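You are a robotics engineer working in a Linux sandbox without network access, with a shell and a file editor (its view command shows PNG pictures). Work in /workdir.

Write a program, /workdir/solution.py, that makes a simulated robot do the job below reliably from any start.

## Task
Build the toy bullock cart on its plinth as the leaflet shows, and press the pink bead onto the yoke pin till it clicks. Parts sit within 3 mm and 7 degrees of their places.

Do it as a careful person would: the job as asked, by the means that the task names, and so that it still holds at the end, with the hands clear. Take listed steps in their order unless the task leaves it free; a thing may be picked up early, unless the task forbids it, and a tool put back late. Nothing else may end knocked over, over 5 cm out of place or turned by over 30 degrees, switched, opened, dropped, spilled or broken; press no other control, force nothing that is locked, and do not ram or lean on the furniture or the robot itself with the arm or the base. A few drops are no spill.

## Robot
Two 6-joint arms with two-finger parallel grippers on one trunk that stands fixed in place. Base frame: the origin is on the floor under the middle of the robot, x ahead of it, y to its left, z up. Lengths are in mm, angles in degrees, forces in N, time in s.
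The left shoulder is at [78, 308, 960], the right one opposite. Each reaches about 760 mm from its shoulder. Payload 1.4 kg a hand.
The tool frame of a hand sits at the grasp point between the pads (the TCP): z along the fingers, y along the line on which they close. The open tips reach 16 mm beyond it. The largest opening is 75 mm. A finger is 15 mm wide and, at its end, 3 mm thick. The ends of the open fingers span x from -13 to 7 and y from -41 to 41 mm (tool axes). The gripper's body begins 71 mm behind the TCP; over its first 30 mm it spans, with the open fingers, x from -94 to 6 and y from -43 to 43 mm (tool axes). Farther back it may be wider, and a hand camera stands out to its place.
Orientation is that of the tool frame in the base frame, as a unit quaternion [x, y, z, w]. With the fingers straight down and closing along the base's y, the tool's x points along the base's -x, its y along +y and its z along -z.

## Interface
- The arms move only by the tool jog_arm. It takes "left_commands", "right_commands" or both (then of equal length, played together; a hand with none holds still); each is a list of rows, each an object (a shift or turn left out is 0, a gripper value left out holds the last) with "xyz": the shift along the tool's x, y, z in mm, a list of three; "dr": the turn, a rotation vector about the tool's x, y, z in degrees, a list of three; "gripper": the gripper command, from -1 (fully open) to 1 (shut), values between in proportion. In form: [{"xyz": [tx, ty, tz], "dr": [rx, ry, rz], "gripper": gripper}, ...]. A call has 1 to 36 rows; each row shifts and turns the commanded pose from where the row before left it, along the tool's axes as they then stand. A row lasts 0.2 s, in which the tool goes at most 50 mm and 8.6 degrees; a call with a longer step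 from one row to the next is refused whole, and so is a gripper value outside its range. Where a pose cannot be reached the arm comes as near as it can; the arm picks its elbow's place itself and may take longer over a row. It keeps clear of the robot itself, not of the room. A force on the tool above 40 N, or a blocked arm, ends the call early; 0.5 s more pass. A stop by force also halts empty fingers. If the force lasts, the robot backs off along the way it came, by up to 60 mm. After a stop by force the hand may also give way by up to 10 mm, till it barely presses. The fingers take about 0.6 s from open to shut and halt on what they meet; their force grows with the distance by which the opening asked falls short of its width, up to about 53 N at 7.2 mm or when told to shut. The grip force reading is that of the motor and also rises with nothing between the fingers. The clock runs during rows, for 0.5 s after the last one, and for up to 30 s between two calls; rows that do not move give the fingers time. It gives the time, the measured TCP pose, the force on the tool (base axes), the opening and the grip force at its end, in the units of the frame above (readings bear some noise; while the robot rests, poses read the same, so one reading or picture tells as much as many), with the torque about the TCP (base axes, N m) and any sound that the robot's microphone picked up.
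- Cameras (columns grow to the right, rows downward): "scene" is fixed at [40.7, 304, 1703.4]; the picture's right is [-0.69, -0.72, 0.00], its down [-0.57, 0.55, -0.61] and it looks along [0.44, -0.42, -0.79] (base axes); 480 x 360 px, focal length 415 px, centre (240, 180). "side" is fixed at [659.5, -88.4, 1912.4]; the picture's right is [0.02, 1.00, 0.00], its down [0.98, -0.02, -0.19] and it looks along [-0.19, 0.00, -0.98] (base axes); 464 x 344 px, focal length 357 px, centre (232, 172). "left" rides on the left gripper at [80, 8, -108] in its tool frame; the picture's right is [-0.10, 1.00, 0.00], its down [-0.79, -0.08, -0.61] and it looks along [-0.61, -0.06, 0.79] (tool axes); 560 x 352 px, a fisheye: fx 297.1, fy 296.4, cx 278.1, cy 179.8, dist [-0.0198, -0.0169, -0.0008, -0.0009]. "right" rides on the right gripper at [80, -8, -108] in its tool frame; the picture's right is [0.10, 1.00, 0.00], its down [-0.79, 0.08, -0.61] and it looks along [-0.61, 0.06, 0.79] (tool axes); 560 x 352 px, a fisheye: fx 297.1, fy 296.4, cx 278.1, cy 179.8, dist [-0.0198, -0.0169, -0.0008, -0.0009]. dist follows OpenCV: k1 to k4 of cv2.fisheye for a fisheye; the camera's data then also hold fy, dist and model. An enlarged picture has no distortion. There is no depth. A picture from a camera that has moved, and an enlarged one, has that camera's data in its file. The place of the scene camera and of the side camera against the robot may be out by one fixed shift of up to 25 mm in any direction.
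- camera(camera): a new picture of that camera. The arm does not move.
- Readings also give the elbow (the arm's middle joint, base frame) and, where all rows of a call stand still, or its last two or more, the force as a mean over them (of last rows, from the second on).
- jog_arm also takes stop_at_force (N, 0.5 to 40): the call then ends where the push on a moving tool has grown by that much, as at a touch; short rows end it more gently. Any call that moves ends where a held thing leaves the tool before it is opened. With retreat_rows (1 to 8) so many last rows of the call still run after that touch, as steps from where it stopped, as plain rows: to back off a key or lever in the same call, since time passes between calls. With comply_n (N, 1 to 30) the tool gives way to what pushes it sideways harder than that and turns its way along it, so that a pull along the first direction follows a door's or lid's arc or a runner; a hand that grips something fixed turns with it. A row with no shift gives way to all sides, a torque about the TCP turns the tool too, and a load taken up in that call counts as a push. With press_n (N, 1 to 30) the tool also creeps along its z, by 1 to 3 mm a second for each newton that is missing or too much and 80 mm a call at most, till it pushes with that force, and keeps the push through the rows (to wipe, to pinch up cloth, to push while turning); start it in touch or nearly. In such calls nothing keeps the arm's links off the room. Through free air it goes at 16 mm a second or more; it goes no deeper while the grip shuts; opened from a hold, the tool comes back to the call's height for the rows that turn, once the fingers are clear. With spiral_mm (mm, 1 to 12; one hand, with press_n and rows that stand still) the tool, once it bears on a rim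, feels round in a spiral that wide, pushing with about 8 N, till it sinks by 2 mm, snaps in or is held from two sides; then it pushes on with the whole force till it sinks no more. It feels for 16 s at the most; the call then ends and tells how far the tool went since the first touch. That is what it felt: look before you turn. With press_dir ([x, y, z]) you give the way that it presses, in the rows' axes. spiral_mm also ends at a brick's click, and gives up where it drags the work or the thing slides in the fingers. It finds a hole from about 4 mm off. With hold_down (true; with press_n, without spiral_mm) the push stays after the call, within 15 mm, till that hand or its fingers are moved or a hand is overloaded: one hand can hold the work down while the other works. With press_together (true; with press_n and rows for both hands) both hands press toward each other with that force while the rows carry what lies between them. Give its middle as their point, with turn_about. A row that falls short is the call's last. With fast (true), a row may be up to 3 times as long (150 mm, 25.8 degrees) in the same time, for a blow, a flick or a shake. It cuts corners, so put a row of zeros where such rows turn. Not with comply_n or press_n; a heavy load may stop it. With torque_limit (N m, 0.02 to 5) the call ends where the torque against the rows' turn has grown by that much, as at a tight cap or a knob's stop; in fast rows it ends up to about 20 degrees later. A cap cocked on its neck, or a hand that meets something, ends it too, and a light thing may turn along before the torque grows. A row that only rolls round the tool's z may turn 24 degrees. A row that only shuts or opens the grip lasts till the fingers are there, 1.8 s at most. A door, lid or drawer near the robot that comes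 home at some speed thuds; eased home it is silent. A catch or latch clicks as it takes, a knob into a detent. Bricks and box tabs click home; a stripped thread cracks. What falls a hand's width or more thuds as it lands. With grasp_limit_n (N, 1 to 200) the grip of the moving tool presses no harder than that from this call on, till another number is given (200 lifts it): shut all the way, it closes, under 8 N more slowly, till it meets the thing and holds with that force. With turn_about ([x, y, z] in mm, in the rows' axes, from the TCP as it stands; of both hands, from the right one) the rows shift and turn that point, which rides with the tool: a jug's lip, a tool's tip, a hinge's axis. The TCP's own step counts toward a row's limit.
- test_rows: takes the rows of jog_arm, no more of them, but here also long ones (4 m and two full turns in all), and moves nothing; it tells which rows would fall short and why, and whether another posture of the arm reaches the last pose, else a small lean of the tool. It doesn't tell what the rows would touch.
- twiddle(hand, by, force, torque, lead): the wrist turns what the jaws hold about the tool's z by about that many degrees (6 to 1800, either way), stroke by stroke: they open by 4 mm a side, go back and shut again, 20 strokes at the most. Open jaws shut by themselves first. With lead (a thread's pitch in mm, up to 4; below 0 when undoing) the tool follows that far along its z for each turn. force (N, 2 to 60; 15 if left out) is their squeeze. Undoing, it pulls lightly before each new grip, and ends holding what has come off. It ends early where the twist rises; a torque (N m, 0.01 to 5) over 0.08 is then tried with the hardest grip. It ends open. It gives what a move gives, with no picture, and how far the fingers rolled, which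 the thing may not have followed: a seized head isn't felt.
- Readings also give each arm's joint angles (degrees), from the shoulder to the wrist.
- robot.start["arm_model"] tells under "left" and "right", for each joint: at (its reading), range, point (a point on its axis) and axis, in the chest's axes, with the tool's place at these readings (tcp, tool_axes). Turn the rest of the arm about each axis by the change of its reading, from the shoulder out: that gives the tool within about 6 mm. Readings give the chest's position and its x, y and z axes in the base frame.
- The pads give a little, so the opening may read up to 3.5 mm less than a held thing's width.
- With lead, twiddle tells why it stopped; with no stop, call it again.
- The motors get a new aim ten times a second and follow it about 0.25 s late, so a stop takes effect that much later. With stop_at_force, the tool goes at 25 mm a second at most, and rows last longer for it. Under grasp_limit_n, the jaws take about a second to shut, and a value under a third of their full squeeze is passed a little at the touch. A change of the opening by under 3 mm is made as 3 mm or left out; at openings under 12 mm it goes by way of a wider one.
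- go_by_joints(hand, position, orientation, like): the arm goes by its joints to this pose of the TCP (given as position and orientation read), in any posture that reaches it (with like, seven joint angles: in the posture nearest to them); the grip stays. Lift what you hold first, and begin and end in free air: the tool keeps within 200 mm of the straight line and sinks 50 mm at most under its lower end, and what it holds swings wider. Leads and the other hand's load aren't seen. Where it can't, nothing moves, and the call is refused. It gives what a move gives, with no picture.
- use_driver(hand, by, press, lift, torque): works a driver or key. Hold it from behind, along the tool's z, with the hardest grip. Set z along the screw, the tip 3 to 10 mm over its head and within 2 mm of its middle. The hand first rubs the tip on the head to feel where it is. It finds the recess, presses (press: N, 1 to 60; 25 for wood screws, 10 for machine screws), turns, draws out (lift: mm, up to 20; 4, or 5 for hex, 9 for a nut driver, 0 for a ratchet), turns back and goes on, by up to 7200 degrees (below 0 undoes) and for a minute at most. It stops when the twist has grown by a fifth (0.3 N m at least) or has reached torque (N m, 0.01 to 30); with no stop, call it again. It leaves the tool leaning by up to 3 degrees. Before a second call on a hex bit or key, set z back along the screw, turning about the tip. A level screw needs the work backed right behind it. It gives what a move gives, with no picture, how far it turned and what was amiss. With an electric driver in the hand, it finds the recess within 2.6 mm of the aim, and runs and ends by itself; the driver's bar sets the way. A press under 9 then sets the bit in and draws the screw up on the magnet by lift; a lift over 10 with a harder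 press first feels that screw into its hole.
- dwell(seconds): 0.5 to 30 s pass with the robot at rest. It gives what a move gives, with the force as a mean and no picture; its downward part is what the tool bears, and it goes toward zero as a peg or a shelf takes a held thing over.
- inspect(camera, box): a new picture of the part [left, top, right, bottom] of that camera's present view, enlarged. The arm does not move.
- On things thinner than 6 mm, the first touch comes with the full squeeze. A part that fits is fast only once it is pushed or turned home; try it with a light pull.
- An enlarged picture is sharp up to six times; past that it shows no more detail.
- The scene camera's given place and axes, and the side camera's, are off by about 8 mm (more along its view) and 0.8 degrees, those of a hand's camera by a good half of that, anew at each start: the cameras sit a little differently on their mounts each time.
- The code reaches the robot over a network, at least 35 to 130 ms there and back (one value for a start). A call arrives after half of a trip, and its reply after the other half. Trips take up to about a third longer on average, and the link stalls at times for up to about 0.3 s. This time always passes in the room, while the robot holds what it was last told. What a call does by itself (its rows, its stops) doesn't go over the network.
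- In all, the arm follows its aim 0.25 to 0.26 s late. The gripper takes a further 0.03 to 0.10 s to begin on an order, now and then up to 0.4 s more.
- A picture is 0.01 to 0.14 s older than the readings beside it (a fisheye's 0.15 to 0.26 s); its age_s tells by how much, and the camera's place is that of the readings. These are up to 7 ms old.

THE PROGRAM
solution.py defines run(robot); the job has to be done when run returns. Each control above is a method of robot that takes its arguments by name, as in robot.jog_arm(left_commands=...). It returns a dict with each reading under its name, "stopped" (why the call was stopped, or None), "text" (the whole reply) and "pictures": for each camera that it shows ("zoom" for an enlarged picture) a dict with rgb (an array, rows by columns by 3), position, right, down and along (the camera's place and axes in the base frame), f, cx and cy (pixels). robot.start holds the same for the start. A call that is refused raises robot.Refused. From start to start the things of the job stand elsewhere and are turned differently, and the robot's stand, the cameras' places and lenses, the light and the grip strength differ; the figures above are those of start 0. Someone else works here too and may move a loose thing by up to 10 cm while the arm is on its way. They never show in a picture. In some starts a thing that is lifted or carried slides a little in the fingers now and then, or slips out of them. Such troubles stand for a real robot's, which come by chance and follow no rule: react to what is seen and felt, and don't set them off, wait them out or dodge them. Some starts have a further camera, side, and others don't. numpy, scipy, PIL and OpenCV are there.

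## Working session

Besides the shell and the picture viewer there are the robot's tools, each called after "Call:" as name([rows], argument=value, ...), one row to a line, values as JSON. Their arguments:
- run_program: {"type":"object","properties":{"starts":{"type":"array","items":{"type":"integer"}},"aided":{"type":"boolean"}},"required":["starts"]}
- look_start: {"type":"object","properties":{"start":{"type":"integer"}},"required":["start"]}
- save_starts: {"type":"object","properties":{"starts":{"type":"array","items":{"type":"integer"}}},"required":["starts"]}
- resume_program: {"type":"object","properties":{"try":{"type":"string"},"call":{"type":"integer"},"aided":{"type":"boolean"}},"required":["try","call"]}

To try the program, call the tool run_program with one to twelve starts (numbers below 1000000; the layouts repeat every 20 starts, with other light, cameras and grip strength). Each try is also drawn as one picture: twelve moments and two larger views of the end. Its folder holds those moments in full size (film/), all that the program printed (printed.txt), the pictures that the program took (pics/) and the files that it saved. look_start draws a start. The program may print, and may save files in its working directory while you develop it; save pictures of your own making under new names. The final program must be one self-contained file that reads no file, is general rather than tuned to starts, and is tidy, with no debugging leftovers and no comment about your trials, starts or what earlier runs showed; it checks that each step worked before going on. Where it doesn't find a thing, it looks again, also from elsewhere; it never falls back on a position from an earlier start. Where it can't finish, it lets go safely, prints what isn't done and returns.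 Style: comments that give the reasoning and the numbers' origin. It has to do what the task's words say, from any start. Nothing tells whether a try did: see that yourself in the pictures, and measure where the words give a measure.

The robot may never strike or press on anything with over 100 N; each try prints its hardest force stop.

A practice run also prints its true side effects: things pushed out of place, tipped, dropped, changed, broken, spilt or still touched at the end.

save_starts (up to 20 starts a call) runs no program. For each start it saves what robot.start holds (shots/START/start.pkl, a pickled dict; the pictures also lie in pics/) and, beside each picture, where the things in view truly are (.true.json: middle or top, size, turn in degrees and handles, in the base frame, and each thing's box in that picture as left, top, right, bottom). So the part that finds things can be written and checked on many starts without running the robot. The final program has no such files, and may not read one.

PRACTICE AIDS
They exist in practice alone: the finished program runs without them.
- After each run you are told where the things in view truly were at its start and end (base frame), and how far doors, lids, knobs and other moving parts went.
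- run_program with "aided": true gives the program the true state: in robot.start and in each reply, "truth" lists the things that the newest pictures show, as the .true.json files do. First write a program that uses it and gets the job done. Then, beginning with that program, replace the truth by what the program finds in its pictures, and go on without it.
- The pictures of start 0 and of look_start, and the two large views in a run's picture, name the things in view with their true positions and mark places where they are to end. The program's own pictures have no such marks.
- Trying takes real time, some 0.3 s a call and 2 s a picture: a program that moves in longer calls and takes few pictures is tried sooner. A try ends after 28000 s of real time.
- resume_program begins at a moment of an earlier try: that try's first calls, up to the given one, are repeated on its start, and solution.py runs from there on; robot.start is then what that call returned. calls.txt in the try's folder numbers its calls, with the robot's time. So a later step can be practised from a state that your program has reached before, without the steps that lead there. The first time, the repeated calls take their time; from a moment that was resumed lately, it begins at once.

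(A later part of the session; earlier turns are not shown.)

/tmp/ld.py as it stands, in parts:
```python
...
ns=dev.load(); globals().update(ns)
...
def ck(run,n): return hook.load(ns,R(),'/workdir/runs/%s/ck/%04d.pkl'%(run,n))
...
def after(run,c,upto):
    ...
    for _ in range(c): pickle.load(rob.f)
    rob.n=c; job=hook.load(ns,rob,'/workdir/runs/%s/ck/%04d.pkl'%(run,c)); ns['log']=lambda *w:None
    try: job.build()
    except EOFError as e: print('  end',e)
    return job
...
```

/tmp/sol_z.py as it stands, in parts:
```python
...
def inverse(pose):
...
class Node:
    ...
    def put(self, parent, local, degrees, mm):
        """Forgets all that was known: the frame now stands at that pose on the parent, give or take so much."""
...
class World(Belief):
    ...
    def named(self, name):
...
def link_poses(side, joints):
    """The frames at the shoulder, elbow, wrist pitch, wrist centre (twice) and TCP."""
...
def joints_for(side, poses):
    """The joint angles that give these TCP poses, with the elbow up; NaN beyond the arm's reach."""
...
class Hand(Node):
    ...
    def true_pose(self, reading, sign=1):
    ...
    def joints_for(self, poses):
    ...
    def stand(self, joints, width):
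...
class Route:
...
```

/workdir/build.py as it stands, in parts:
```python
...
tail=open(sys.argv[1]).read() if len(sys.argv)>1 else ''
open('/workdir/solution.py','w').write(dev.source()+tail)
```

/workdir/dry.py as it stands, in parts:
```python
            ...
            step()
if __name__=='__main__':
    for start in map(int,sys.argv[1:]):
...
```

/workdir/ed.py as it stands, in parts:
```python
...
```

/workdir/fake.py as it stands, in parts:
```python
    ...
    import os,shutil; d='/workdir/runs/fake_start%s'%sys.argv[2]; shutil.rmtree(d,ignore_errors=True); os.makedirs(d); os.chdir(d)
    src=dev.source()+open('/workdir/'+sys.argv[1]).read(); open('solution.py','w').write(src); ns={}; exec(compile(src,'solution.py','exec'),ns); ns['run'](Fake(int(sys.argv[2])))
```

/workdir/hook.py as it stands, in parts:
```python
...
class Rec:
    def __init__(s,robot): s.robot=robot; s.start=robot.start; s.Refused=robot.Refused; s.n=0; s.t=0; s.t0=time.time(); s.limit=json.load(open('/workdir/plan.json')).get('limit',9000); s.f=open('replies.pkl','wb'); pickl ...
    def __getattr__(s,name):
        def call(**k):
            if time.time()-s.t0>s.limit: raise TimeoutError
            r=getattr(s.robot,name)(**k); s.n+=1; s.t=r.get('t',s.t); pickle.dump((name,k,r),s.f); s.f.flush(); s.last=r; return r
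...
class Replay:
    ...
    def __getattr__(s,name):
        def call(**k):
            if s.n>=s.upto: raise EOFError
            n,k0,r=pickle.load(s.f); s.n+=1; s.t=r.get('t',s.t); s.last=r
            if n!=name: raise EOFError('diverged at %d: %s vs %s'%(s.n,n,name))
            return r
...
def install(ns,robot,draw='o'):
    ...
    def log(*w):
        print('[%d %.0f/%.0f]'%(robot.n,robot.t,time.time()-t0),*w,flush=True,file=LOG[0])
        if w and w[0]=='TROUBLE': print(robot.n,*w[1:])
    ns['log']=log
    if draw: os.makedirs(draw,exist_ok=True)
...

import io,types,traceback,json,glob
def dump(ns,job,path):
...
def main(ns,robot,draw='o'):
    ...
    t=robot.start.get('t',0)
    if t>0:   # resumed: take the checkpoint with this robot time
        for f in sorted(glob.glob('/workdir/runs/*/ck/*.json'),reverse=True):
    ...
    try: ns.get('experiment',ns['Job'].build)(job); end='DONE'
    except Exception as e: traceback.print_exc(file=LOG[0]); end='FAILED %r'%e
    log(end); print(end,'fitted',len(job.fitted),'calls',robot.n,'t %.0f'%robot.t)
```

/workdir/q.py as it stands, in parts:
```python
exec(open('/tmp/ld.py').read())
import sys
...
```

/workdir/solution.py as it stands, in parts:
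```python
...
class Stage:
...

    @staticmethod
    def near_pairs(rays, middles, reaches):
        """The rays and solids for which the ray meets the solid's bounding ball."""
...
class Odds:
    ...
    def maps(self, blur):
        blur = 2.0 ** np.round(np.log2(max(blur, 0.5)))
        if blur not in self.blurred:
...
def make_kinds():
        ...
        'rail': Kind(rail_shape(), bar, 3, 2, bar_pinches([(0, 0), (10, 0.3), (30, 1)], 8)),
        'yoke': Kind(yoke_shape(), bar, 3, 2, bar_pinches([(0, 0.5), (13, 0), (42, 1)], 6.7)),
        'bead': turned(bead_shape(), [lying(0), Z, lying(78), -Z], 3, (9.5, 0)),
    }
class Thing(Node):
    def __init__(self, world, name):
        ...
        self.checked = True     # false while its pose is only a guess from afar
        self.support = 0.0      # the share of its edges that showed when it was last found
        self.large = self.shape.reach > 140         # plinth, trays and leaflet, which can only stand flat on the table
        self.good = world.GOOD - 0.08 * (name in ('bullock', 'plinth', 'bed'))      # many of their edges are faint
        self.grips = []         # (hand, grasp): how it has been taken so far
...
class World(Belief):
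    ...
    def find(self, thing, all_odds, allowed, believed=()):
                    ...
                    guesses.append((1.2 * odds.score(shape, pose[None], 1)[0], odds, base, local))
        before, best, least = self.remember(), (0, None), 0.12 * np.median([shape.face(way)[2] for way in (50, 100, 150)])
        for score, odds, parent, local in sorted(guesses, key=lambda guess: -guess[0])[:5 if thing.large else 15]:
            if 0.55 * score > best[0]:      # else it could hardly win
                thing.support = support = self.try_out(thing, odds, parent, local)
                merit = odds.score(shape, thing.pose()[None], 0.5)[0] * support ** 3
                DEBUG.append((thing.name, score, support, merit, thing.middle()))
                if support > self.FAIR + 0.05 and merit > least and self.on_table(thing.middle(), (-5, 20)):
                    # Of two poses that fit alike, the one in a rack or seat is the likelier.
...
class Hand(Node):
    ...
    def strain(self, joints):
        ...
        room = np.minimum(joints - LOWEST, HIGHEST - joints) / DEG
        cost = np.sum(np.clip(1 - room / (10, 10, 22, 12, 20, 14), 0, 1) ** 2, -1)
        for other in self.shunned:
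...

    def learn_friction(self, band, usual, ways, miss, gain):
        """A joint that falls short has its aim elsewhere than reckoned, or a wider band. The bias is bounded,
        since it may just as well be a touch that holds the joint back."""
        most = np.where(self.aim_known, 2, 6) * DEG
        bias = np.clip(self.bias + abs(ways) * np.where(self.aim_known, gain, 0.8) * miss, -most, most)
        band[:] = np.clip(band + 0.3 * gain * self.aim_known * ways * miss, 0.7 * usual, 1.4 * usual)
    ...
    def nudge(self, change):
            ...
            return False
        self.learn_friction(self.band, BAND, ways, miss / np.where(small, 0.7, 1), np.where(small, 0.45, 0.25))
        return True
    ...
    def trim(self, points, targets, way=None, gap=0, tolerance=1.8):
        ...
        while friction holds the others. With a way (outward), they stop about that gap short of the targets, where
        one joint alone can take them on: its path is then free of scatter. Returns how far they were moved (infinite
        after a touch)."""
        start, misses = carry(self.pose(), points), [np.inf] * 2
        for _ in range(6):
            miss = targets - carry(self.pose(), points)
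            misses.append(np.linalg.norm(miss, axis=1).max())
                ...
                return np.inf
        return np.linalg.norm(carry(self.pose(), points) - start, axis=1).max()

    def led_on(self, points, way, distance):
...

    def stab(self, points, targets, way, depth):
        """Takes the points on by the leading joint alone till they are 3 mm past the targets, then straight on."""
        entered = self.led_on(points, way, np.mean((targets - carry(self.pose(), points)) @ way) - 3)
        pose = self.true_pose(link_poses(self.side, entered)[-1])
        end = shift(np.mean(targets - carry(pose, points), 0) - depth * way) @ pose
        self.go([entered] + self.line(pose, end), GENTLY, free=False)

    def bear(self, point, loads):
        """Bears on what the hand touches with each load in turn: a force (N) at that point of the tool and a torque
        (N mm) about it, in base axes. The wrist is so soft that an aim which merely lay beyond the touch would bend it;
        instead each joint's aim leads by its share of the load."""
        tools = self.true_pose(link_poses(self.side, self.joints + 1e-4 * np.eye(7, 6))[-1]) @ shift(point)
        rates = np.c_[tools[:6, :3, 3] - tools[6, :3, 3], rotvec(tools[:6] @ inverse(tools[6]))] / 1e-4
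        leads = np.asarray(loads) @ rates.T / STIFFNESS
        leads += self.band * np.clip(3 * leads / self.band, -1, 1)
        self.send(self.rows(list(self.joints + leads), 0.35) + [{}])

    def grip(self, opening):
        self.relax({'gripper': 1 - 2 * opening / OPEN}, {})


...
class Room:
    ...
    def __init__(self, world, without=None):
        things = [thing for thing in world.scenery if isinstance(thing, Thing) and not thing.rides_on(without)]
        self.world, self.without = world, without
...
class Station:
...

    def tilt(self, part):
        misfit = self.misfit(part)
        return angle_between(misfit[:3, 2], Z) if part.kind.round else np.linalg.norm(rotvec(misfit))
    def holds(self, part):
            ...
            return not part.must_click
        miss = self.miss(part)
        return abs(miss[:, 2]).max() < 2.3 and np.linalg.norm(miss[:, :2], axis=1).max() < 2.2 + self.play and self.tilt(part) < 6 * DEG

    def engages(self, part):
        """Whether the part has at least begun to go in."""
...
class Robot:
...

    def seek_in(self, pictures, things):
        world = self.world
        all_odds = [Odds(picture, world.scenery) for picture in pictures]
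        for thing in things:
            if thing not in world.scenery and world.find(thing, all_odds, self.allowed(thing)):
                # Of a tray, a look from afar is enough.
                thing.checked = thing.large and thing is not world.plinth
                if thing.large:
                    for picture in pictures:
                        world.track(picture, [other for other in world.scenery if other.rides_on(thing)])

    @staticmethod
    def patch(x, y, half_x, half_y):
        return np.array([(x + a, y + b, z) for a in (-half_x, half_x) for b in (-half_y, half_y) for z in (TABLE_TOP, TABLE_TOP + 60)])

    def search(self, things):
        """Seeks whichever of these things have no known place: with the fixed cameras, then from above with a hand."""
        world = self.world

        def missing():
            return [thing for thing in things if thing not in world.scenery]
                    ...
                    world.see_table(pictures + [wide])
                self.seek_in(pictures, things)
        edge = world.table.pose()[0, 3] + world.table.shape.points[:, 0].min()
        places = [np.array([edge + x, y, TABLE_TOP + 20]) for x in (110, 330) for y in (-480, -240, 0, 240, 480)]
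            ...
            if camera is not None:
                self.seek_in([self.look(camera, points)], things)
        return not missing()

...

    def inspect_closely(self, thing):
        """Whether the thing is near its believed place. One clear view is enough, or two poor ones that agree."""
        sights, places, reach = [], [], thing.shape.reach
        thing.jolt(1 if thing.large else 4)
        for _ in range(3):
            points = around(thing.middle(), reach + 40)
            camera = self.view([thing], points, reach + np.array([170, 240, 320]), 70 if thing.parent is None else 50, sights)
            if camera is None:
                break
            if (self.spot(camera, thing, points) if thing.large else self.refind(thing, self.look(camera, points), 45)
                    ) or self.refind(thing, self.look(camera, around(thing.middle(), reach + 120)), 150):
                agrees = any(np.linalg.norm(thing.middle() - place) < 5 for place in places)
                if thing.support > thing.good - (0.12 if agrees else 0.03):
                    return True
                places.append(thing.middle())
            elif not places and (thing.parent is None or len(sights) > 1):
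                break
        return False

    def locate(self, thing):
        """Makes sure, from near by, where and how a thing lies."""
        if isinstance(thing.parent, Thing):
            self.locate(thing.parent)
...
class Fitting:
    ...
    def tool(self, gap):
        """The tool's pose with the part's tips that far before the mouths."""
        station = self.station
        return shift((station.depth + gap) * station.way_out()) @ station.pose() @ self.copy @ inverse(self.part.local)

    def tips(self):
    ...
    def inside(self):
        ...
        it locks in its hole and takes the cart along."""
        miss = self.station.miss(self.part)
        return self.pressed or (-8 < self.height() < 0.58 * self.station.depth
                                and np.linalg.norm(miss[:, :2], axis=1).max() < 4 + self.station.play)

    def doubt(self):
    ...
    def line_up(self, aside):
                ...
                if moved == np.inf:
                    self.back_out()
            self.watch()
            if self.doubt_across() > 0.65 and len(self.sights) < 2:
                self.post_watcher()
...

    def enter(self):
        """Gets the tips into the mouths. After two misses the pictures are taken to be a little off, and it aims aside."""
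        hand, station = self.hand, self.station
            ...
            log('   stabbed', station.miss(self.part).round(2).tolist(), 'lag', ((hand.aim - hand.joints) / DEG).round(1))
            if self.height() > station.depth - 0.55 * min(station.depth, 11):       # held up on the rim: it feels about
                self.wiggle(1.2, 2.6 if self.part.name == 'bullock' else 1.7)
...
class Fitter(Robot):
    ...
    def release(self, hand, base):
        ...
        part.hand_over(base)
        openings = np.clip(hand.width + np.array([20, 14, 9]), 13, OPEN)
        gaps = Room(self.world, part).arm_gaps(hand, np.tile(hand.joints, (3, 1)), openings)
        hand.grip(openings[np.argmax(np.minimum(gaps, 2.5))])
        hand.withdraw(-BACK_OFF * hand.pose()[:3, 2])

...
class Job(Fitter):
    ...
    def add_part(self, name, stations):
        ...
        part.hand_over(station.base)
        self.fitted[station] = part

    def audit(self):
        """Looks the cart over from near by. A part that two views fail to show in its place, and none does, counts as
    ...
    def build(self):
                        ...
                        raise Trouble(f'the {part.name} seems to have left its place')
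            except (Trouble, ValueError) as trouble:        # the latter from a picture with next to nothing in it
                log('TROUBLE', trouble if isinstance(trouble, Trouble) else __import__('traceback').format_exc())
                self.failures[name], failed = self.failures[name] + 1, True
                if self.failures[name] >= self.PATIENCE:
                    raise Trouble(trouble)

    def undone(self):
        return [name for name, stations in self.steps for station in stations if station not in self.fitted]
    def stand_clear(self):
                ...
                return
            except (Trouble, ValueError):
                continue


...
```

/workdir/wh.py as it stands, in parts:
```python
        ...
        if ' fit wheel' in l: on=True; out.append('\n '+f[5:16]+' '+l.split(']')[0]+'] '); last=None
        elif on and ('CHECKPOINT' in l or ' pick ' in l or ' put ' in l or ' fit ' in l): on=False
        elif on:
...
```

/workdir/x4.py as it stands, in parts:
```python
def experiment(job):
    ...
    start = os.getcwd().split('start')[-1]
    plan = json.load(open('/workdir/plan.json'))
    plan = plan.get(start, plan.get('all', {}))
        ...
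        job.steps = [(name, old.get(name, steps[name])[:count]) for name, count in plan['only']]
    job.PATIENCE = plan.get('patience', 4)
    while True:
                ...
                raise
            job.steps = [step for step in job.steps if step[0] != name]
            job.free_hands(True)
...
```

```bash
cd /workdir && cat > /tmp/e1.py <<'E'
import sys; sys.path.insert(0,'/workdir')
from ed import edit
edit('e',
 ("""        'yoke': Kind(yoke_shape(), bar, 3, 2, bar_pinches([(0, 0.5), (13, 0), (42, 1)], 6.7)),
""","""        # Near the yoke's ends the fingers would wedge between a bullock's hump and horns.
        'yoke': Kind(yoke_shape(), bar, 3, 2, bar_pinches([(0, 0.5), (7, 0.2), (13, 0)], 6.7), makeshifts=bar_pinches([(42, 1)], 6.7)),
"""),
 ("""        self.support = 0.0      # the share of its edges that showed when it was last found
""","""        self.support = 0.0      # the share of its edges that showed when it was last found
        self.merit = 0.0        # how well colours and edges matched then: about 1 for a plain match, under 0.4 for a chance one
"""),
 ("""        before, best, least = self.remember(), (0, None), 0.12 * np.median([shape.face(way)[2] for way in (50, 100, 150)])
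""","""        before, best, area = self.remember(), (0, None), np.median([shape.face(way)[2] for way in (50, 100, 150)])
"""),
 ("            if 0.55 * score > best[0]:","            if 0.55 * score / area > best[0]:"),
 ("""                merit = odds.score(shape, thing.pose()[None], 0.5)[0] * support ** 3
                DEBUG.append((thing.name, score, support, merit, thing.middle()))
                if support > self.FAIR + 0.05 and merit > least and""","""                thing.merit = merit = odds.score(shape, thing.pose()[None], 0.5)[0] / area * support ** 3
                DEBUG.append((thing.name, score, support, 100 * merit, thing.middle()))
                if support > self.FAIR + 0.05 and merit > 0.12 and"""),
)
edit('f',
 ("room / (10, 10, 22, 12, 20, 14)","room / (10, 10, 34, 12, 20, 14)"),
 ("""    def learn_friction(self, band, usual, ways, miss, gain):
        \"\"\"A joint that falls short has its aim elsewhere than reckoned, or a wider band. The bias is bounded,
        since it may just as well be a touch that holds the joint back.\"\"\"
""","""    def learn_friction(self, band, usual, ways, miss, gain, drifted=False):
        \"\"\"A joint that falls short has its aim elsewhere than reckoned, or a wider band; one that drifts unasked,
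        the former. The bias is bounded, since it may just as well be a touch that holds the joint back.\"\"\"
"""),
 ("self.bias + abs(ways) * np.where(self.aim_known, gain, 0.8) * miss","self.bias + ((ways != 0) | drifted) * np.where(self.aim_known, gain, 0.8) * miss"),
 ("np.where(small, 0.45, 0.25))","np.where(small, 0.45, 0.25), abs(miss) > 1.5 * TICK)"),
 ("""        one joint alone can take them on: its path is then free of scatter. Returns how far they were moved (infinite
        after a touch).\"\"\"
        start, misses = carry(self.pose(), points), [np.inf] * 2
        for _ in range(6):
""","""        one joint alone can take them on: its path is then free of scatter. Returns how far they were moved: infinite
        after a touch, and 100 more if they did not come to rest in line.\"\"\"
        start, misses = carry(self.pose(), points), [np.inf] * 2
        for _ in range(6 if way is None else 9):
"""),
 ("        return np.linalg.norm(carry(self.pose(), points) - start, axis=1).max()\n","        return np.linalg.norm(carry(self.pose(), points) - start, axis=1).max() + 100 * (way is not None and not done)\n"),
 ("    def stab(","    def bear(","""    def stab(self, points, targets, way, depth):
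        \"\"\"Takes the points on by the leading joint alone, which may fall a degree short, till they are past the targets
        or held up. Only once they are in do the other joints join in, to take them straight on to that depth.\"\"\"
        def gap():
            return np.mean((carry(self.pose(), points) - targets) @ way)

        past = 3.5
        for _ in range(3):
            before, goal = gap(), self.led_on(points, way, -gap() - past)
            self.go([goal], GENTLY, free=False)
            log('      led', round(before, 1), round(gap(), 1), 'joint', self.leader(points, way)[0] + 1)
            if gap() < -2 or before - 0.7 < gap() < 2:
                break
            past += min(gap() + 3.5, 6)
        if 1.5 - depth < gap() < -2:
            end = shift(np.mean(targets - carry(self.pose(), points), 0) - depth * way) @ self.pose()
            lead = (goal - self.joints) * np.eye(6)[self.leader(points, way)[0]]
            self.go([joints + lead for joints in self.line(self.pose(), end)], GENTLY, free=False)

"""),
)
edit('g',
 ("if isinstance(thing, Thing) and not thing.rides_on(without)]","if isinstance(thing, Thing) and thing is not without]"),
 ("""    def tilt(self, part):
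""","""    def aside(self, part):
        return np.linalg.norm(self.miss(part)[:, :2], axis=1).max()

    def tilt(self, part):
"""),
 ("""        miss = self.miss(part)
        return abs(miss[:, 2]).max() < 2.3 and np.linalg.norm(miss[:, :2], axis=1).max() < 2.2 + self.play and self.tilt(part) < 6 * DEG
""","""        return abs(self.miss(part)[:, 2]).max() < 2.3 and self.aside(part) < 2.2 + self.play and self.tilt(part) < 6 * DEG
"""),
 ("""        miss = self.miss(part)
        return (np.all((miss[:, 2] > -4) & (miss[:, 2] < self.depth - 3)) and self.tilt(part) < 14 * DEG
                and np.linalg.norm(miss[:, :2], axis=1).max() < 2.6 + self.play)
""","""        heights = self.miss(part)[:, 2]
        return np.all((heights > -4) & (heights < self.depth - 3)) and self.aside(part) < 2.6 + self.play and self.tilt(part) < 14 * DEG
"""),
)
edit('h',
 ("    def seek_in(","    @staticmethod\n    def patch","""    def seek_in(self, pictures, things):
        \"\"\"Enters those things that these pictures show. Many a shadow looks a little like a tiny part, so faint
        matches of such parts are only returned, as hunches.\"\"\"
        world, hunches = self.world, []
        all_odds = [Odds(picture, world.scenery) for picture in pictures]
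        for thing in things:
            if thing not in world.scenery and world.find(thing, all_odds, self.allowed(thing)):
                # Of a tray, a look from afar is enough.
                thing.checked = thing.large and thing is not world.plinth
                if thing.large:
                    for picture in pictures:
                        world.track(picture, [other for other in world.scenery if other.rides_on(thing)])
                elif thing.shape.reach < 20 and thing.merit < 0.48:
                    hunches.append((thing.merit, thing, thing.pose()))
                    world.lose(thing)
        return hunches

"""),
 ("""with the fixed cameras, then from above with a hand.\"\"\"
        world = self.world
""","""with the fixed cameras, then from above with a hand.
        What shows plainly nowhere is put where it looked most likely.\"\"\"
        world, hunches = self.world, []
"""),
 ("                self.seek_in(pictures, things)\n","                hunches += self.seek_in(pictures, things)\n"),
 ("""                self.seek_in([self.look(camera, points)], things)
""","""                hunches += self.seek_in([self.look(camera, points)], things)
        for _, thing, pose in sorted(hunches, key=lambda hunch: -hunch[0]):
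            if thing not in world.scenery:
                world.place(thing, None, pose, 10, 10)
"""),
 ("    def inspect_closely(","    def locate(","""    def inspect_closely(self, thing):
        \"\"\"Whether the thing is near its believed place. One clear view is enough, or two poor ones that agree;
        a wider picture only tells where to look next.\"\"\"
        sights, places, reach = [], [], thing.shape.reach
        thing.jolt(1 if thing.large else 4)
        for _ in range(4):
            points = around(thing.middle(), reach + 40)
            camera = self.view([thing], points, reach + np.array([170, 240, 320]), 70 if thing.parent is None else 50, sights)
            if camera is None:
                break
            if self.spot(camera, thing, points) if thing.large else self.refind(thing, self.look(camera, points), 45):
                if any(np.linalg.norm(thing.middle() - place) < 5 for place in places) and thing.support > thing.good - 0.12:
                    return True
                if thing.support > thing.good - 0.03 and (reach > 20 or thing.merit > 0.26):
                    return True
                places.append(thing.middle())
            elif not (self.refind(thing, self.look(camera, around(thing.middle(), reach + 120)), 150)
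                      or places or (thing.parent is not None and len(sights) < 2)):
                break
        return False

"""),
)
edit('i',
 ("""        miss = self.station.miss(self.part)
        return self.pressed or (-8 < self.height() < 0.58 * self.station.depth
                                and np.linalg.norm(miss[:, :2], axis=1).max() < 4 + self.station.play)
""","""        station = self.station
        return self.pressed or (-8 < self.height() < 0.58 * station.depth and station.aside(self.part) < 4 + station.play)
"""),
 ("""    def enter(self):
""","""    def feel_in(self):
        \"\"\"Whether the part has begun to go in. Held up on the rim, it feels about; if it then shows right in the mouth,
        it does so once more, and harder.\"\"\"
        station, part = self.station, self.part
        for force in (1.5, 2.6):
            if self.height() > station.depth - 0.55 * min(station.depth, 11):
                self.wiggle(force, 2.6 if part.name == 'bullock' else 1.7)
            self.fitter.shaken(self.hand, pushed=True)
            if self.gap() < -1.5:
                self.watch()
                if station.engages(part) or self.inside():
                    return True
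            if self.gap() > -1.5 or station.aside(part) > 1.5:
                break
        return False

    def enter(self):
"""),
 ("            if self.height() > station.depth - 0.55 * min(station.depth, 11):       # held up on the rim","            self.back_out()\n            self.watch()\n            if misses","""            if self.feel_in():
                return
"""),
 ("""        openings = np.clip(hand.width + np.array([20, 14, 9]), 13, OPEN)
        gaps = Room(self.world, part).arm_gaps(hand, np.tile(hand.joints, (3, 1)), openings)
        hand.grip(openings[np.argmax(np.minimum(gaps, 2.5))])
""","""        openings = np.clip(hand.width + np.array([20, 14, 9, 6]), 13, OPEN)
        gaps = Room(self.world, part).arm_gaps(hand, np.tile(hand.joints, (4, 1)), openings)
        hand.grip(openings[np.argmax(np.minimum(gaps, (2.5, 2.5, 2.5, 0)))])      # the least only where more would touch
"""),
 ("""            except (Trouble, ValueError) as trouble:        # the latter from a picture with next to nothing in it
""","""            except Exception as trouble:        # also errors of calculation, as from a picture with next to nothing in it
"""),
 ("""                    raise Trouble(trouble)
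""","""                    raise Trouble(trouble)
                print(f'Trying the {name} again, because {trouble}.')
"""),
 ("""            except (Trouble, ValueError):
                continue
""","""            except Exception as trouble:
                print(f'The hands are not clear yet, because {trouble}.')
"""),
 ("""        self.fitted[station] = part
""","""        self.fitted[station] = part
        print(f'A {name} is in its place.')
"""),
)
edit('hook.py',
 ("LOG=[]\n","LOG=[]\nclass Stop(BaseException): pass\n"),
 ("s.limit=json.load(open('/workdir/plan.json')).get('limit',9000);","s.limit=9000;"),
 ("raise TimeoutError","raise Stop('time')"),
 ("if s.n>=s.upto: raise EOFError\n","if s.n>=s.upto: raise Stop\n"),
 ("raise EOFError('diverged","raise Stop('diverged"),
 ("        if w and w[0]=='TROUBLE': print(robot.n,*w[1:])\n    ns['log']=log","        if w and w[0]=='TROUBLE': print(robot.n,*w[1:])\n    ns['log']=log; ns['print']=lambda *w:None"),
 ("except Exception as e: traceback","except (Exception,Stop) as e: traceback"),
)
edit('/tmp/ld.py',("except EOFError as e","except hook.Stop as e"),("ns['log']=lambda *w:None","ns['log']=ns['print']=lambda *w:None"))
edit('x4.py',("job.PATIENCE = plan.get('patience', 4)","job.PATIENCE = plan.get('patience', 7)"),
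 ("            job.steps = [step for","            job.hands[0].robot.limit = 4400\n            job.steps = [step for"))
E
python /tmp/e1.py && cat > final.py <<'E'
"""writes the tidy, self-contained program: the sources without the development lines"""
import ast,sys,dev
HEAD=open('/workdir/head.txt').read()
def tidy():
    text=dev.source(); lines=text.split('\n'); drop=set()
    for node in ast.walk(ast.parse(text)):
        name=None
        if isinstance(node,ast.Expr) and isinstance(node.value,ast.Call): name=ast.unparse(node.value.func)
        if isinstance(node,ast.FunctionDef): name=node.name
        if isinstance(node,ast.Assign): name=ast.unparse(node.targets[0])
        if name in ('log','checkpoint','DEBUG','DEBUG.append'): drop|=set(range(node.lineno-1,node.end_lineno))
    text='\n'.join(l for k,l in enumerate(lines) if k not in drop and not l.endswith('# DEV'))
    while '\n\n\n\n' in text: text=text.replace('\n\n\n\n','\n\n\n')
    text=HEAD+text.rstrip()+'\n'; compile(text,'solution.py','exec')
    for word in ('log(','DEBUG','checkpoint','DEV','traceback','open('): assert word not in text.replace('np.log(','').replace('np.log2(',''),word
    return text
if __name__=='__main__': open(sys.argv[1] if len(sys.argv)>1 else '/workdir/solution.py','w').write(tidy())
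E
cat > head.txt <<'E'
"""Builds the toy bullock cart on its plinth, in the leaflet's order, and presses the bead on till it clicks.

The arms are soft and their readings are off by millimetres, while the pegs have half a millimetre of play. So nothing
is done blind: one Kalman filter holds the poses of all things, hands and cameras, and is corrected by matching the
edges of shape models to enlarged pictures. One hand fits a part while the camera of the other watches from the side.
Every step is checked by sight; after a failure the cart is looked over and the step is planned anew.
"""
E
python final.py /tmp/tidy.py && wc /tmp/tidy.py && awk 'length>140' /tmp/tidy.py | wc -l; grep -n "rides_on" src/*.py | cut -c1-170; python - <<'E'
exec(open('/tmp/ld.py').read())
for k,v in make_kinds().items(): print(k,round(v.shape.reach,1),end='; ')
E
```

```text
  2912  20439 166304 /tmp/tidy.py
2
src/c_sight.py:21:    def rides_on(self, other):
src/c_sight.py:22:        return self is other or (self.parent is not None and self.parent.rides_on(other))
src/e_world.py:144:        self.scenery = [other for other in self.scenery if not other.rides_on(thing)]
src/e_world.py:205:        self.scenery += [thing] + [part for part in self.parts if part is not thing and part.rides_on(thing)]
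src/e_world.py:218:        group = [other for other in self.scenery if other.rides_on(thing)]
src/e_world.py:252:                odds.add([other for other in self.scenery if other.rides_on(thing)])
src/h_move.py:197:                        world.track(picture, [other for other in world.scenery if other.rides_on(thing)])
leaflet 274.6; left tray 199.1; right tray 198.7; plinth 159.3; bullock 68.4; bed 123.3; wheel 43.9; linchpin 16.4; driver 40.2; churn 30.9; red stake 32.5; yellow stake 32.5; rail 58.9; yoke 60.6; bead 12.6; 
```

```bash
cd /workdir && python build.py x4.py && (timeout 200 python fake.py x4.py 4 > /tmp/fake.out 2>&1 &) ; cat > /tmp/y.py <<'E'
exec(open('/tmp/ld.py').read())
import re
ns['log']=lambda *w:None
for run in ('032_start59','033_start44','033_start48'):
    L=open(f'/workdir/runs/{run}/log.txt').read().splitlines()
    i=[k for k,l in enumerate(L) if '] pick yoke' in l][0]; print(L[i][:170])
    c=[int(l.split()[-2]) for l in L[:i] if 'CHECKPOINT' in l][-1]
    job=ck(run,c); yoke=job.world.named('yoke')[0]; st=dict(job.steps)['yoke']
    route,hand,width,grasp=job.choose_grasp(yoke,st); tool=yoke.pose()@grasp
    print('  ',hand.name,round(route.cost,1),route.next in st,grasp[:3,3],grasp[:3,2],(hand.joints_for(tool)/DEG).round())
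    hand.stand(hand.joints_for(tool),width-1); yoke.parent,yoke.local,hand.held=hand,inverse(grasp),yoke
    station,copy=route.put(hand); tool=station.pose()@copy@grasp; q=hand.joints_for(tool)
    print('   put',station in st,(q/DEG).round(),Room(job.world,yoke).arm_gaps(hand,np.tile(q,(4,1)),width-1+np.array([20,14,9,6])))
E
python /tmp/y.py; sleep 150; cat /tmp/fake.out; grep -v "look \|trim" runs/fake_start4/log.txt | cut -c1-170 | tail -42
```

```text
[973 1662/3112] pick yoke right cost 13.6 direct w 13.1 at [ 632. -222.  780.] z [ 0.36  0.3  -0.88] grasp [-13.  -5.  15.] q [  9.  57.  69.  28.  17. -80.]
   right 16.7 True [13.75 -2.43 14.79] [-0.5   0.18 -0.85] [  2.  68.  45.  52.  32. -87.]
   put True [ 24.  45.  80.  22.   8. -36.] [-1.24 -0.46 -0.87 -2.03]
[963 1916/3636] pick yoke right cost 12.8 direct w 12.5 at [ 628. -309.  780.] z [ 0.22  0.1  -0.97] grasp [43. -3. 16.] q [  1.  64.  51.  49.   5. -89.]
   right 15.4 True [11.17 -2.67 15.91] [-0.31  0.2  -0.93] [  1.  64.  51.  49.  18. -89.]
   put True [ 24.  48.  72.  37.  -1. -34.] [2.76 3.41 3.92 3.99]
[787 1393/2696] pick yoke right cost 5.0 direct w 11.4 at [ 561. -179.  780.] z [ 0.06 -0.1  -0.99] grasp [-43.   0.  15.] q [ 12.  59.  61.  56.  -5. 100.]
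   right 5.9 True [11.17  0.   16.19] [-0.31 -0.   -0.95] [  8.  55.  67.  51.  19. -84.]
   put True [ 28.  48.  69.  45.  10. -27.] [-0.69 -2.35 -2.27 -2.5 ]
[226 383/160]    miss [[-1.17, -0.33, -3.54], [-1.15, -0.6, -1.79]] was [[-1.2, -0.5, -3.4], [-1.2, -0.8, -1.6]] [0.3 1.  0.1] sd [0.3  0.38 0.31]
[229 387/161]    miss [[-0.92, -0.15, -3.38], [-0.91, -0.27, -1.98]] was [[-0.0, 0.1, -0.0], [0.0, -0.1, 0.0]] [0.2 0.8 0.1] sd [0.29 0.45 0.38]
[230 387/162]    miss [[-1.01, -0.44, -3.29], [-1.0, -0.63, -1.75]] was [[-0.9, -0.1, -3.4], [-0.9, -0.3, -2.0]] [0.3 0.9 0.1] sd [0.23 0.27 0.25]
[230 387/162] TROUBLE the bed does not sit right
[233 396/163] CHECKPOINT 233 1
[235 398/166]     find bed True (array([454., -19., 809.]), array([-0.  , -0.02,  1.  ])) ['30662 0.87 296']
[235 398/166] CHECKPOINT 235 2
[235 398/170]    tightness [0.0]
[235 398/170] pick wheel left cost 0.1 direct w 7.9 at [490. 335. 830.] z [ 0.02 -0.09 -1.  ] grasp [-45.   1.   0.] q [ 12.  44.  79.  57.  -4. -75.]
[235 398/170]    opening 11.999999999999996 [ 0.17 -0.41 -0.6  -0.68]
[239 404/171]   grasp error [ 1.2 -0.6  0.6] [0.1 0.2 0.1]
[240 405/171]   width 7.789938342387524
[241 407/171] fit wheel at [387.  -1. 797.] z [ 0.11 -0.1  -0.99] q [-49.  44.  75.  54.   1.   6.]
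[241 407/171]    rooms [12.3 12.1 11.9 11.6] [0. 0. 0. 0.]
[243 412/173]    miss [[-0.1, 1.65, 64.0]] was [[0.2, 1.0, 63.9]] [-0.3 -0.2  0. ] sd [0.99 0.73 0.36]
[244 419/174]    views 20 [(7.5, [0.24, 0.89, -0.39]), (7.7, [0.21, 0.8, -0.56]), (7.8, [0.0, 0.83, -0.56])] took [ 0.24  0.89 -0.39]
[245 419/175]    miss [[-0.37, 1.24, 64.34]] was [[-0.1, 1.6, 64.0]] [-0.3 -0.2  0.1] sd [0.33 0.29 0.32]
[248 422/176]    miss [[-0.28, -0.2, 52.25]] was [[0.0, -0.2, 52.3]] [ 1.3  0.1 -0.1] sd [0.37 0.28 0.2 ]
[249 422/177]    miss [[-0.03, -0.21, 52.39]] was [[-0.3, -0.2, 52.3]] [ 1.3  0.1 -0.1] sd [0.25 0.24 0.28]
[251 423/178]    miss [[0.09, -0.33, 46.84]] was [[0.1, -0.5, 47.0]] [ 0.6  0.1 -0.1] sd [0.31 0.23 0.17]
[252 423/179]    miss [[0.17, -0.47, 46.94]] was [[0.1, -0.3, 46.8]] [ 0.6  0.2 -0.1] sd [0.22 0.23 0.27]
[253 425/179]       led 6.9 -3.0 joint 1
[254 426/179]    stabbed [[-0.31, -1.14, 28.26]] lag [ 0.2  1.2 -0.8  0.7 -0.7  0.5]
[255 426/180]    miss [[0.24, -0.72, 27.97]] was [[2.5, -2.5, 28.6]] [-0.8 -0.2 -0.9] sd [0.61 0.43 0.25]
[256 426/180]    miss [[-0.37, -1.14, 28.21]] was [[0.2, -0.7, 28.0]] [-0.9 -0.1 -0.7] sd [0.26 0.25 0.3 ]
[256 426/180]    lane [[5.4, -2.4, 28.0], [7.6, -1.8, 27.9]] tilt 3.3
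[257 428/180]    lane [[-0.3, -1.1, 27.4], [-0.2, -0.8, 27.4]] tilt 0.4
[258 429/180]    slid [[-4.14, -0.68, 11.68]] lane [[0.7, -1.9, 11.7], [0.7, -2.0, 11.7]] lag [ 0.3  1.2 -1.   0.7 -0.6  0.4]
[259 429/182]    miss [[-3.19, -0.29, 11.41]] was [[-1.5, -1.8, 12.1]] [ 0.2 -3.4 -1.9] sd [0.63 0.44 0.22]
[260 429/182]    miss [[-4.13, -0.85, 11.6]] was [[-3.2, -0.3, 11.4]] [ 0.1 -3.4 -1.4] sd [0.22 0.24 0.29]
[260 429/182]    lane [[0.6, -1.8, 11.6], [0.6, -1.9, 11.6]] tilt 0.1
[261 431/182]    lane [[0.2, 0.3, 11.4], [0.3, 0.2, 11.4]] tilt 0.2
[262 433/182]    slid [[-3.15, -0.28, -2.76]] lane [[0.8, -1.2, -2.8], [0.7, -1.1, -2.8]] lag [ 0.1  1.1 -0.8  0.7 -0.7  0.6]
[263 433/183]    miss [[-1.93, 0.31, -2.91]] was [[-0.7, -1.2, -2.4]] [-0.1 -3.6 -1.8] sd [0.66 0.45 0.21]
[264 433/184]    miss [[-3.17, -0.3, -2.84]] was [[-1.9, 0.3, -2.9]] [-0.2 -3.4 -1.4] sd [0.21 0.23 0.29]
[267 436/185]    miss [[-0.2, 1.1, -2.59]] was [[0.0, 0.0, -0.0]] [ 0.1 -3.3 -1.4] sd [ 2.17 11.24  0.61]
[268 436/186]    miss [[-3.0, -0.18, -2.83]] was [[-0.2, 1.1, -2.6]] [-0.1 -3.2 -1.2] sd [0.27 0.73 0.43]
[268 436/186] TROUBLE the wheel does not sit right
[270 439/189]    unsure bed 0.88 [[-0.9, -0.1, -3.7], [-0.8, -0.2, -2.2]] 1
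[273 448/191]    unsure bed 0.9 [[-0.7, -0.6, -3.0], [-0.7, -0.6, -1.6]] 1
[275 455/194]    unsure bed 0.89 [[-1.1, -0.2, -3.3], [-1.1, -0.5, -2.0]] 1
[278 464/197]    unsure bed 0.9 [[-0.7, 0.1, -3.7], [-0.7, 0.0, -2.3]] 1
```

```bash
cd /workdir && cat > /tmp/y.py <<'E'
exec(open('/tmp/ld.py').read())
import re
ns['log']=lambda *w:None
def near(job,hand,q,w,without):
    c,r=arm_balls(hand.side,q[None],[w]); c=carry(hand.true_pose(link_poses(hand.side,q)[-1])@inverse(link_poses(hand.side,q)[-1]),c[0]); out=[]
    for t in job.world.scenery:
        if isinstance(t,Thing) and t is not without:
            P=carry(t.pose(),t.shape.points); d=cdist(c,P)-r[:,None]; i,j=np.unravel_index(d.argmin(),d.shape)
            if d[i,j]<5: out.append('%s %.1f at %s ball %s'%(t.name,d[i,j],t.shape.points[j].round(),HAND_BALLS[i,[0,2,3]].round(1)))
    return out
for run in ('032_start59','033_start44','033_start48'):
    L=open(f'/workdir/runs/{run}/log.txt').read().splitlines()
    i=[k for k,l in enumerate(L) if '] pick yoke' in l][0]
    c=[int(l.split()[-2]) for l in L[:i] if 'CHECKPOINT' in l][-1]
    job=ck(run,c); yoke=job.world.named('yoke')[0]; st=dict(job.steps)['yoke']
    route,hand,width,grasp=job.choose_grasp(yoke,st); tool=yoke.pose()@grasp
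    hand.stand(hand.joints_for(tool),width-1); yoke.parent,yoke.local,hand.held=hand,inverse(grasp),yoke
    station,copy=route.put(hand); tool=station.pose()@copy@grasp; q=hand.joints_for(tool)
    print(run,grasp[:3,3],grasp[:3,2],grasp[:3,0],hand.errors[:6]+hand.errors[6:])
    for w in (0,9,14,20): print('   ',w,near(job,hand,q,width-1+w,yoke))
E
python /tmp/y.py
```

```text
032_start59 [13.75 -2.43 14.79] [-0.5   0.18 -0.85] [ 0.87  0.1  -0.49] [ -0.02   0.03  -0.01  -0.66 -13.55  -4.14]
    0 ['bed -0.1 at [168.  -0.  20.] ball [-8.8 10.6  2.8]']
    9 ['bed -0.6 at [155.  -5.   8.] ball [-2.2 14.   2.6]']
    14 ['bed -1.0 at [153.  -5.   8.] ball [-2.2 14.   2.6]']
    20 ['bed -1.3 at [148.  -5.   8.] ball [-2.2 14.   2.6]', 'bullock 4.4 at [49. 12. 79.] ball [ 5.3 -3.2  3.8]']
033_start44 [11.17 -2.67 15.91] [-0.31  0.2  -0.93] [ 0.95  0.06 -0.3 ] [-0.01  0.03 -0.01  2.27  6.01 -3.6 ]
    0 ['bed -0.1 at [158.  -5.   8.] ball [-2.2 14.   2.6]']
    9 ['bed -1.0 at [155.  -5.   8.] ball [-2.2 14.   2.6]']
    14 ['bed -1.4 at [153.  -5.   8.] ball [-2.2 14.   2.6]']
    20 ['bed -1.4 at [148.  -5.   8.] ball [-2.2 14.   2.6]']
033_start48 [11.17  0.   16.19] [-0.31 -0.   -0.95] [ 0.95  0.   -0.31] [ -0.04   0.01  -0.03   2.86 -14.52  -3.52]
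    0 ['bed 0.1 at [162.  -2.  13.] ball [-5.7 14.   2.6]']
    9 ['bed 1.0 at [155.  -5.   8.] ball [-2.2 14.   2.6]']
    14 ['bed 1.0 at [153.  -5.   8.] ball [-2.2 14.   2.6]']
    20 ['bed 1.1 at [150.  -5.   8.] ball [-2.2 14.   2.6]']
```

```bash
cd /workdir && python - <<'E'
from ed import edit
edit('e',("[(0, 0.5), (7, 0.2), (13, 0)]","[(0, 0.5), (13, 0), (17, 0.1)]"))
E
python /tmp/y.py; echo '{"all":{"patience":7,"skip":1}}' > plan.json; python build.py x4.py; rm -rf src_034; cp -r src src_034
```

```text
032_start59 [-12.83  -4.81  15.25] [-0.31  0.36 -0.88] [ 0.95  0.12 -0.29] [ -0.02   0.03  -0.01  -0.62 -13.61  -4.14]
    0 ['bed 3.0 at [165.   2.  24.] ball [ 5.3 -3.2  3.8]']
    9 ['bed 2.8 at [153.   5.   8.] ball [5.3 7.2 2.9]', 'bullock 4.2 at [ 47. -12.  72.] ball [-5.7 14.   2.6]']
    14 ['bed 2.4 at [150.   5.   8.] ball [5.3 7.2 2.9]', 'bullock 2.3 at [ 47. -12.  74.] ball [-5.7 14.   2.6]']
    20 ['bed 2.1 at [148.   5.   8.] ball [5.3 7.2 2.9]', 'bullock 0.4 at [ 47. -11.  79.] ball [-8.8 10.6  2.8]']
033_start44 [-12.83  -4.81  15.25] [-0.31  0.36 -0.88] [ 0.95  0.12 -0.29] [-0.01  0.03 -0.01  2.27  6.01 -3.59]
    0 ['bed 3.0 at [165.   2.  24.] ball [ 5.3 -3.2  3.8]']
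    9 ['bed 2.8 at [153.   5.   8.] ball [5.3 7.2 2.9]', 'bullock 3.5 at [ 47. -12.  74.] ball [-5.7 14.   2.6]']
    14 ['bed 2.4 at [150.   5.   8.] ball [5.3 7.2 2.9]', 'bullock 1.6 at [ 47. -12.  74.] ball [-5.7 14.   2.6]']
    20 ['bed 2.1 at [148.   5.   8.] ball [5.3 7.2 2.9]', 'bullock 0.1 at [ 47. -11.  79.] ball [-8.8 10.6  2.8]']
033_start48 [-10.25  -0.    15.04] [-0.5   0.   -0.87] [ 0.87 -0.   -0.5 ] [ -0.04   0.01  -0.03   2.86 -14.52  -3.52]
    0 ['bed 2.5 at [167.   1.  22.] ball [ 5.3 -3.2  3.8]']
    9 ['bed 4.1 at [155.   5.   8.] ball [ 5.1 10.6  2.8]', 'bullock 2.8 at [ 47. -11.  79.] ball [-11.8   7.2   2.9]']
    14 ['bed 4.1 at [153.   5.   8.] ball [ 5.1 10.6  2.8]', 'bullock 1.4 at [ 47. -11.  79.] ball [-11.8   7.2   2.9]']
    20 ['bed 4.1 at [148.   5.   8.] ball [ 5.1 10.6  2.8]', 'bullock 0.5 at [ 48. -12.  78.] ball [-11.8   7.2   2.9]']
```

Call:
run_program(starts=[61,70])

```text
start 61: the program ran to its end; ended at 3026 s after 1417 calls; force stops 3, the hardest at 40 N; side effects: none; picture: runs/034_start61/film.png
truly, at the start (base frame, mm): cart plinth middle [547.0, -51.0, 777.0], turned -168.0 degrees; brass linchpin middle [442.0, 191.0, 761.0], turned -15.0 degrees; cart side rail middle [550.0, -269.0, 768.0], turned -85.0 degrees; cart wheel middle [492.0, 226.0, 785.0], turned -86.0 degrees; cart wheel middle [484.0, 351.0, 785.0], turned -86.0 degrees; brass linchpin middle [537.0, 113.0, 755.0], turned -44.0 degrees; cart side rail middle [595.0, -265.0, 768.0], turned -85.0 degrees; red cart stake middle [446.0, -286.0, 777.0], turned 95.0 degrees; wooden bullock middle [702.0, -401.0, 798.0], turned -39.0 degrees; yellow cart stake middle [442.0, -236.0, 777.0], turned 95.0 degrees; red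 cart stake middle [450.0, -336.0, 777.0], turned 95.0 degrees; red cart stake middle [491.0, -232.0, 777.0], turned 95.0 degrees; cart bed middle [603.0, 296.0, 782.0], turned -86.0 degrees; yellow cart stake middle [500.0, -331.0, 777.0], turned 95.0 degrees; red cart stake middle [496.0, -282.0, 777.0], turned 95.0 degrees; toy milk churn middle [349.0, -358.0, 752.0], turned 55.0 degrees
truly, at the end (base frame, mm): cart plinth middle [417.0, -48.0, 777.0], turned -85.0 degrees; brass linchpin middle [425.0, 181.0, 760.0], turned -5.0 degrees; cart side rail middle [388.0, 21.0, 860.0], turned 95.0 degrees; cart wheel middle [451.0, 27.0, 798.0], turned 96.0 degrees; cart wheel middle [366.0, 19.0, 798.0], turned 96.0 degrees; brass linchpin middle [469.0, 30.0, 808.0], turned 170.0 degrees; cart side rail middle [432.0, 25.0, 860.0], turned -84.0 degrees; red cart stake middle [436.0, -18.0, 837.0], turned 111.0 degrees; wooden bullock middle [463.0, -124.0, 792.0], turned -85.0 degrees; yellow cart stake middle [388.0, 21.0, 837.0], turned 124.0 degrees; red cart stake middle [383.0, 65.0, 837.0], turned 139.0 degrees; red cart stake middle [392.0, -23.0, 837.0], turned 111.0 degrees; cart bed middle [415.0, -33.0, 812.0], turned -84.0 degrees; yellow cart stake middle [432.0, 26.0, 837.0], turned 81.0 degrees; red cart stake middle [428.0, 69.0, 837.0], turned 94.0 degrees; toy milk churn middle [408.0, 45.0, 835.0], turned -60.0 degrees
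290 the linchpin slipped out of the left hand
302 the fingers closed to 0 mm on the linchpin, not to 12 mm
329 the linchpin slipped out of the left hand
404 the linchpin slipped out of the left hand
425 the linchpin slipped out of the left hand
450 a move of the right arm ended early: stopped in row 3 (right hand): the held thing left the tool; the commanded pose is now the measured one
468 the linchpin slipped out of the left hand
497 the linchpin slipped out of the right hand
511 a move of the left arm ended early: stopped in row 3 (left hand): the force on the tool passed its limit at 40 N (the readings are from after the stop); the commanded pose is now the measured one
511 giving up on linchpin
611 the wheel seems to have left its place
653 the wheel seems to have left its place
706 the wheel seems to have left its place
748 the wheel seems to have left its place
790 the wheel seems to have left its place
833 the wheel seems to have left its place
875 the wheel seems to have left its place
919 the wheel seems to have left its place
980 the wheel seems to have left its place
1029 the fingers do not get round the yoke
1089 the fingers do not get round the yoke
1135 the fingers do not get round the yoke
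1196 the fingers do not get round the yoke
1258 the fingers do not get round the yoke
1276 a move of the right arm ended early: stopped in row 7 (right hand): the force on the tool passed its limit at 40 N (the readings are from after the stop); the commanded pose is now the measured one
1325 the fingers do not get round the yoke
1325 giving up on yoke
1330 a move of the left arm ended early: stopped in row 6 (left hand): the force on the tool passed its limit at 40 N (the readings are from after the stop); the commanded pose is now the measured one
1405 the wheel seems to have left its place
FAILED Stop('time') fitted 17 calls 1417 t 3026

start 70: the program ran to its end; ended at 2128 s after 1098 calls; force stops 0; side effects: none; picture: runs/034_start70/film.png
truly, at the start (base frame, mm): cart plinth middle [510.0, 71.0, 777.0], turned -90.0 degrees; brass linchpin middle [408.0, 205.0, 755.0], turned -153.0 degrees; cart side rail middle [502.0, -171.0, 768.0], turned -88.0 degrees; cart wheel middle [445.0, 306.0, 785.0], turned -90.0 degrees; cart wheel middle [445.0, 431.0, 785.0], turned -90.0 degrees; brass linchpin middle [373.0, 522.0, 755.0], turned 48.0 degrees; cart side rail middle [547.0, -169.0, 768.0], turned -88.0 degrees; red cart stake middle [397.0, -183.0, 777.0], turned 92.0 degrees; wooden bullock middle [635.0, -352.0, 798.0], turned 29.0 degrees; yellow cart stake middle [395.0, -133.0, 777.0], turned 92.0 degrees; red cart stake middle [399.0, -233.0, 777.0], turned 92.0 degrees; red cart stake middle [445.0, -131.0, 777.0], turned 92.0 degrees; cart bed middle [560.0, 368.0, 782.0], turned -90.0 degrees; yellow cart stake middle [449.0, -231.0, 777.0], turned 92.0 degrees; red cart stake middle [447.0, -181.0, 777.0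], turned 92.0 degrees; toy milk churn middle [422.0, -287.0, 775.0], turned 92.0 degrees
truly, at the end (base frame, mm): cart plinth middle [386.0, 75.0, 777.0], turned 108.0 degrees; brass linchpin middle [464.0, 26.0, 808.0], turned 35.0 degrees; cart side rail middle [386.0, 0.0, 860.0], turned -72.0 degrees; cart wheel middle [447.0, 19.0, 798.0], turned -72.0 degrees; cart wheel middle [369.0, -6.0, 799.0], turned -72.0 degrees; brass linchpin middle [352.0, -13.0, 808.0], turned -180.0 degrees; cart side rail middle [429.0, 13.0, 860.0], turned -71.0 degrees; red cart stake middle [400.0, -42.0, 837.0], turned 102.0 degrees; wooden bullock middle [398.0, 162.0, 792.0], turned 108.0 degrees; yellow cart stake middle [386.0, 0.0, 837.0], turned -13.0 degrees; red cart stake middle [373.0, 41.0, 837.0], turned -28.0 degrees; red cart stake middle [443.0, -28.0, 837.0], turned 64.0 degrees; cart bed middle [390.0, 61.0, 812.0], turned 108.0 degrees; yellow cart stake middle [429.0, 14.0, 837.0], turned 76.0 degrees; red cart stake middle [415.0, 55.0, 837.0], turned 139.0 degrees; toy milk churn middle [415.0, -14.0, 835.0], turned 96.0 degrees
380 the linchpin is not between the fingers
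652 the linchpin seems to have left its place
795 the linchpin seems to have left its place
863 the fingers do not get round the yoke
917 the fingers do not get round the yoke
982 there is no room for the hand as the yoke sits in it
991 there is no room for the hand as the yoke sits in it
DONE fitted 19 calls 1098 t 2128
```

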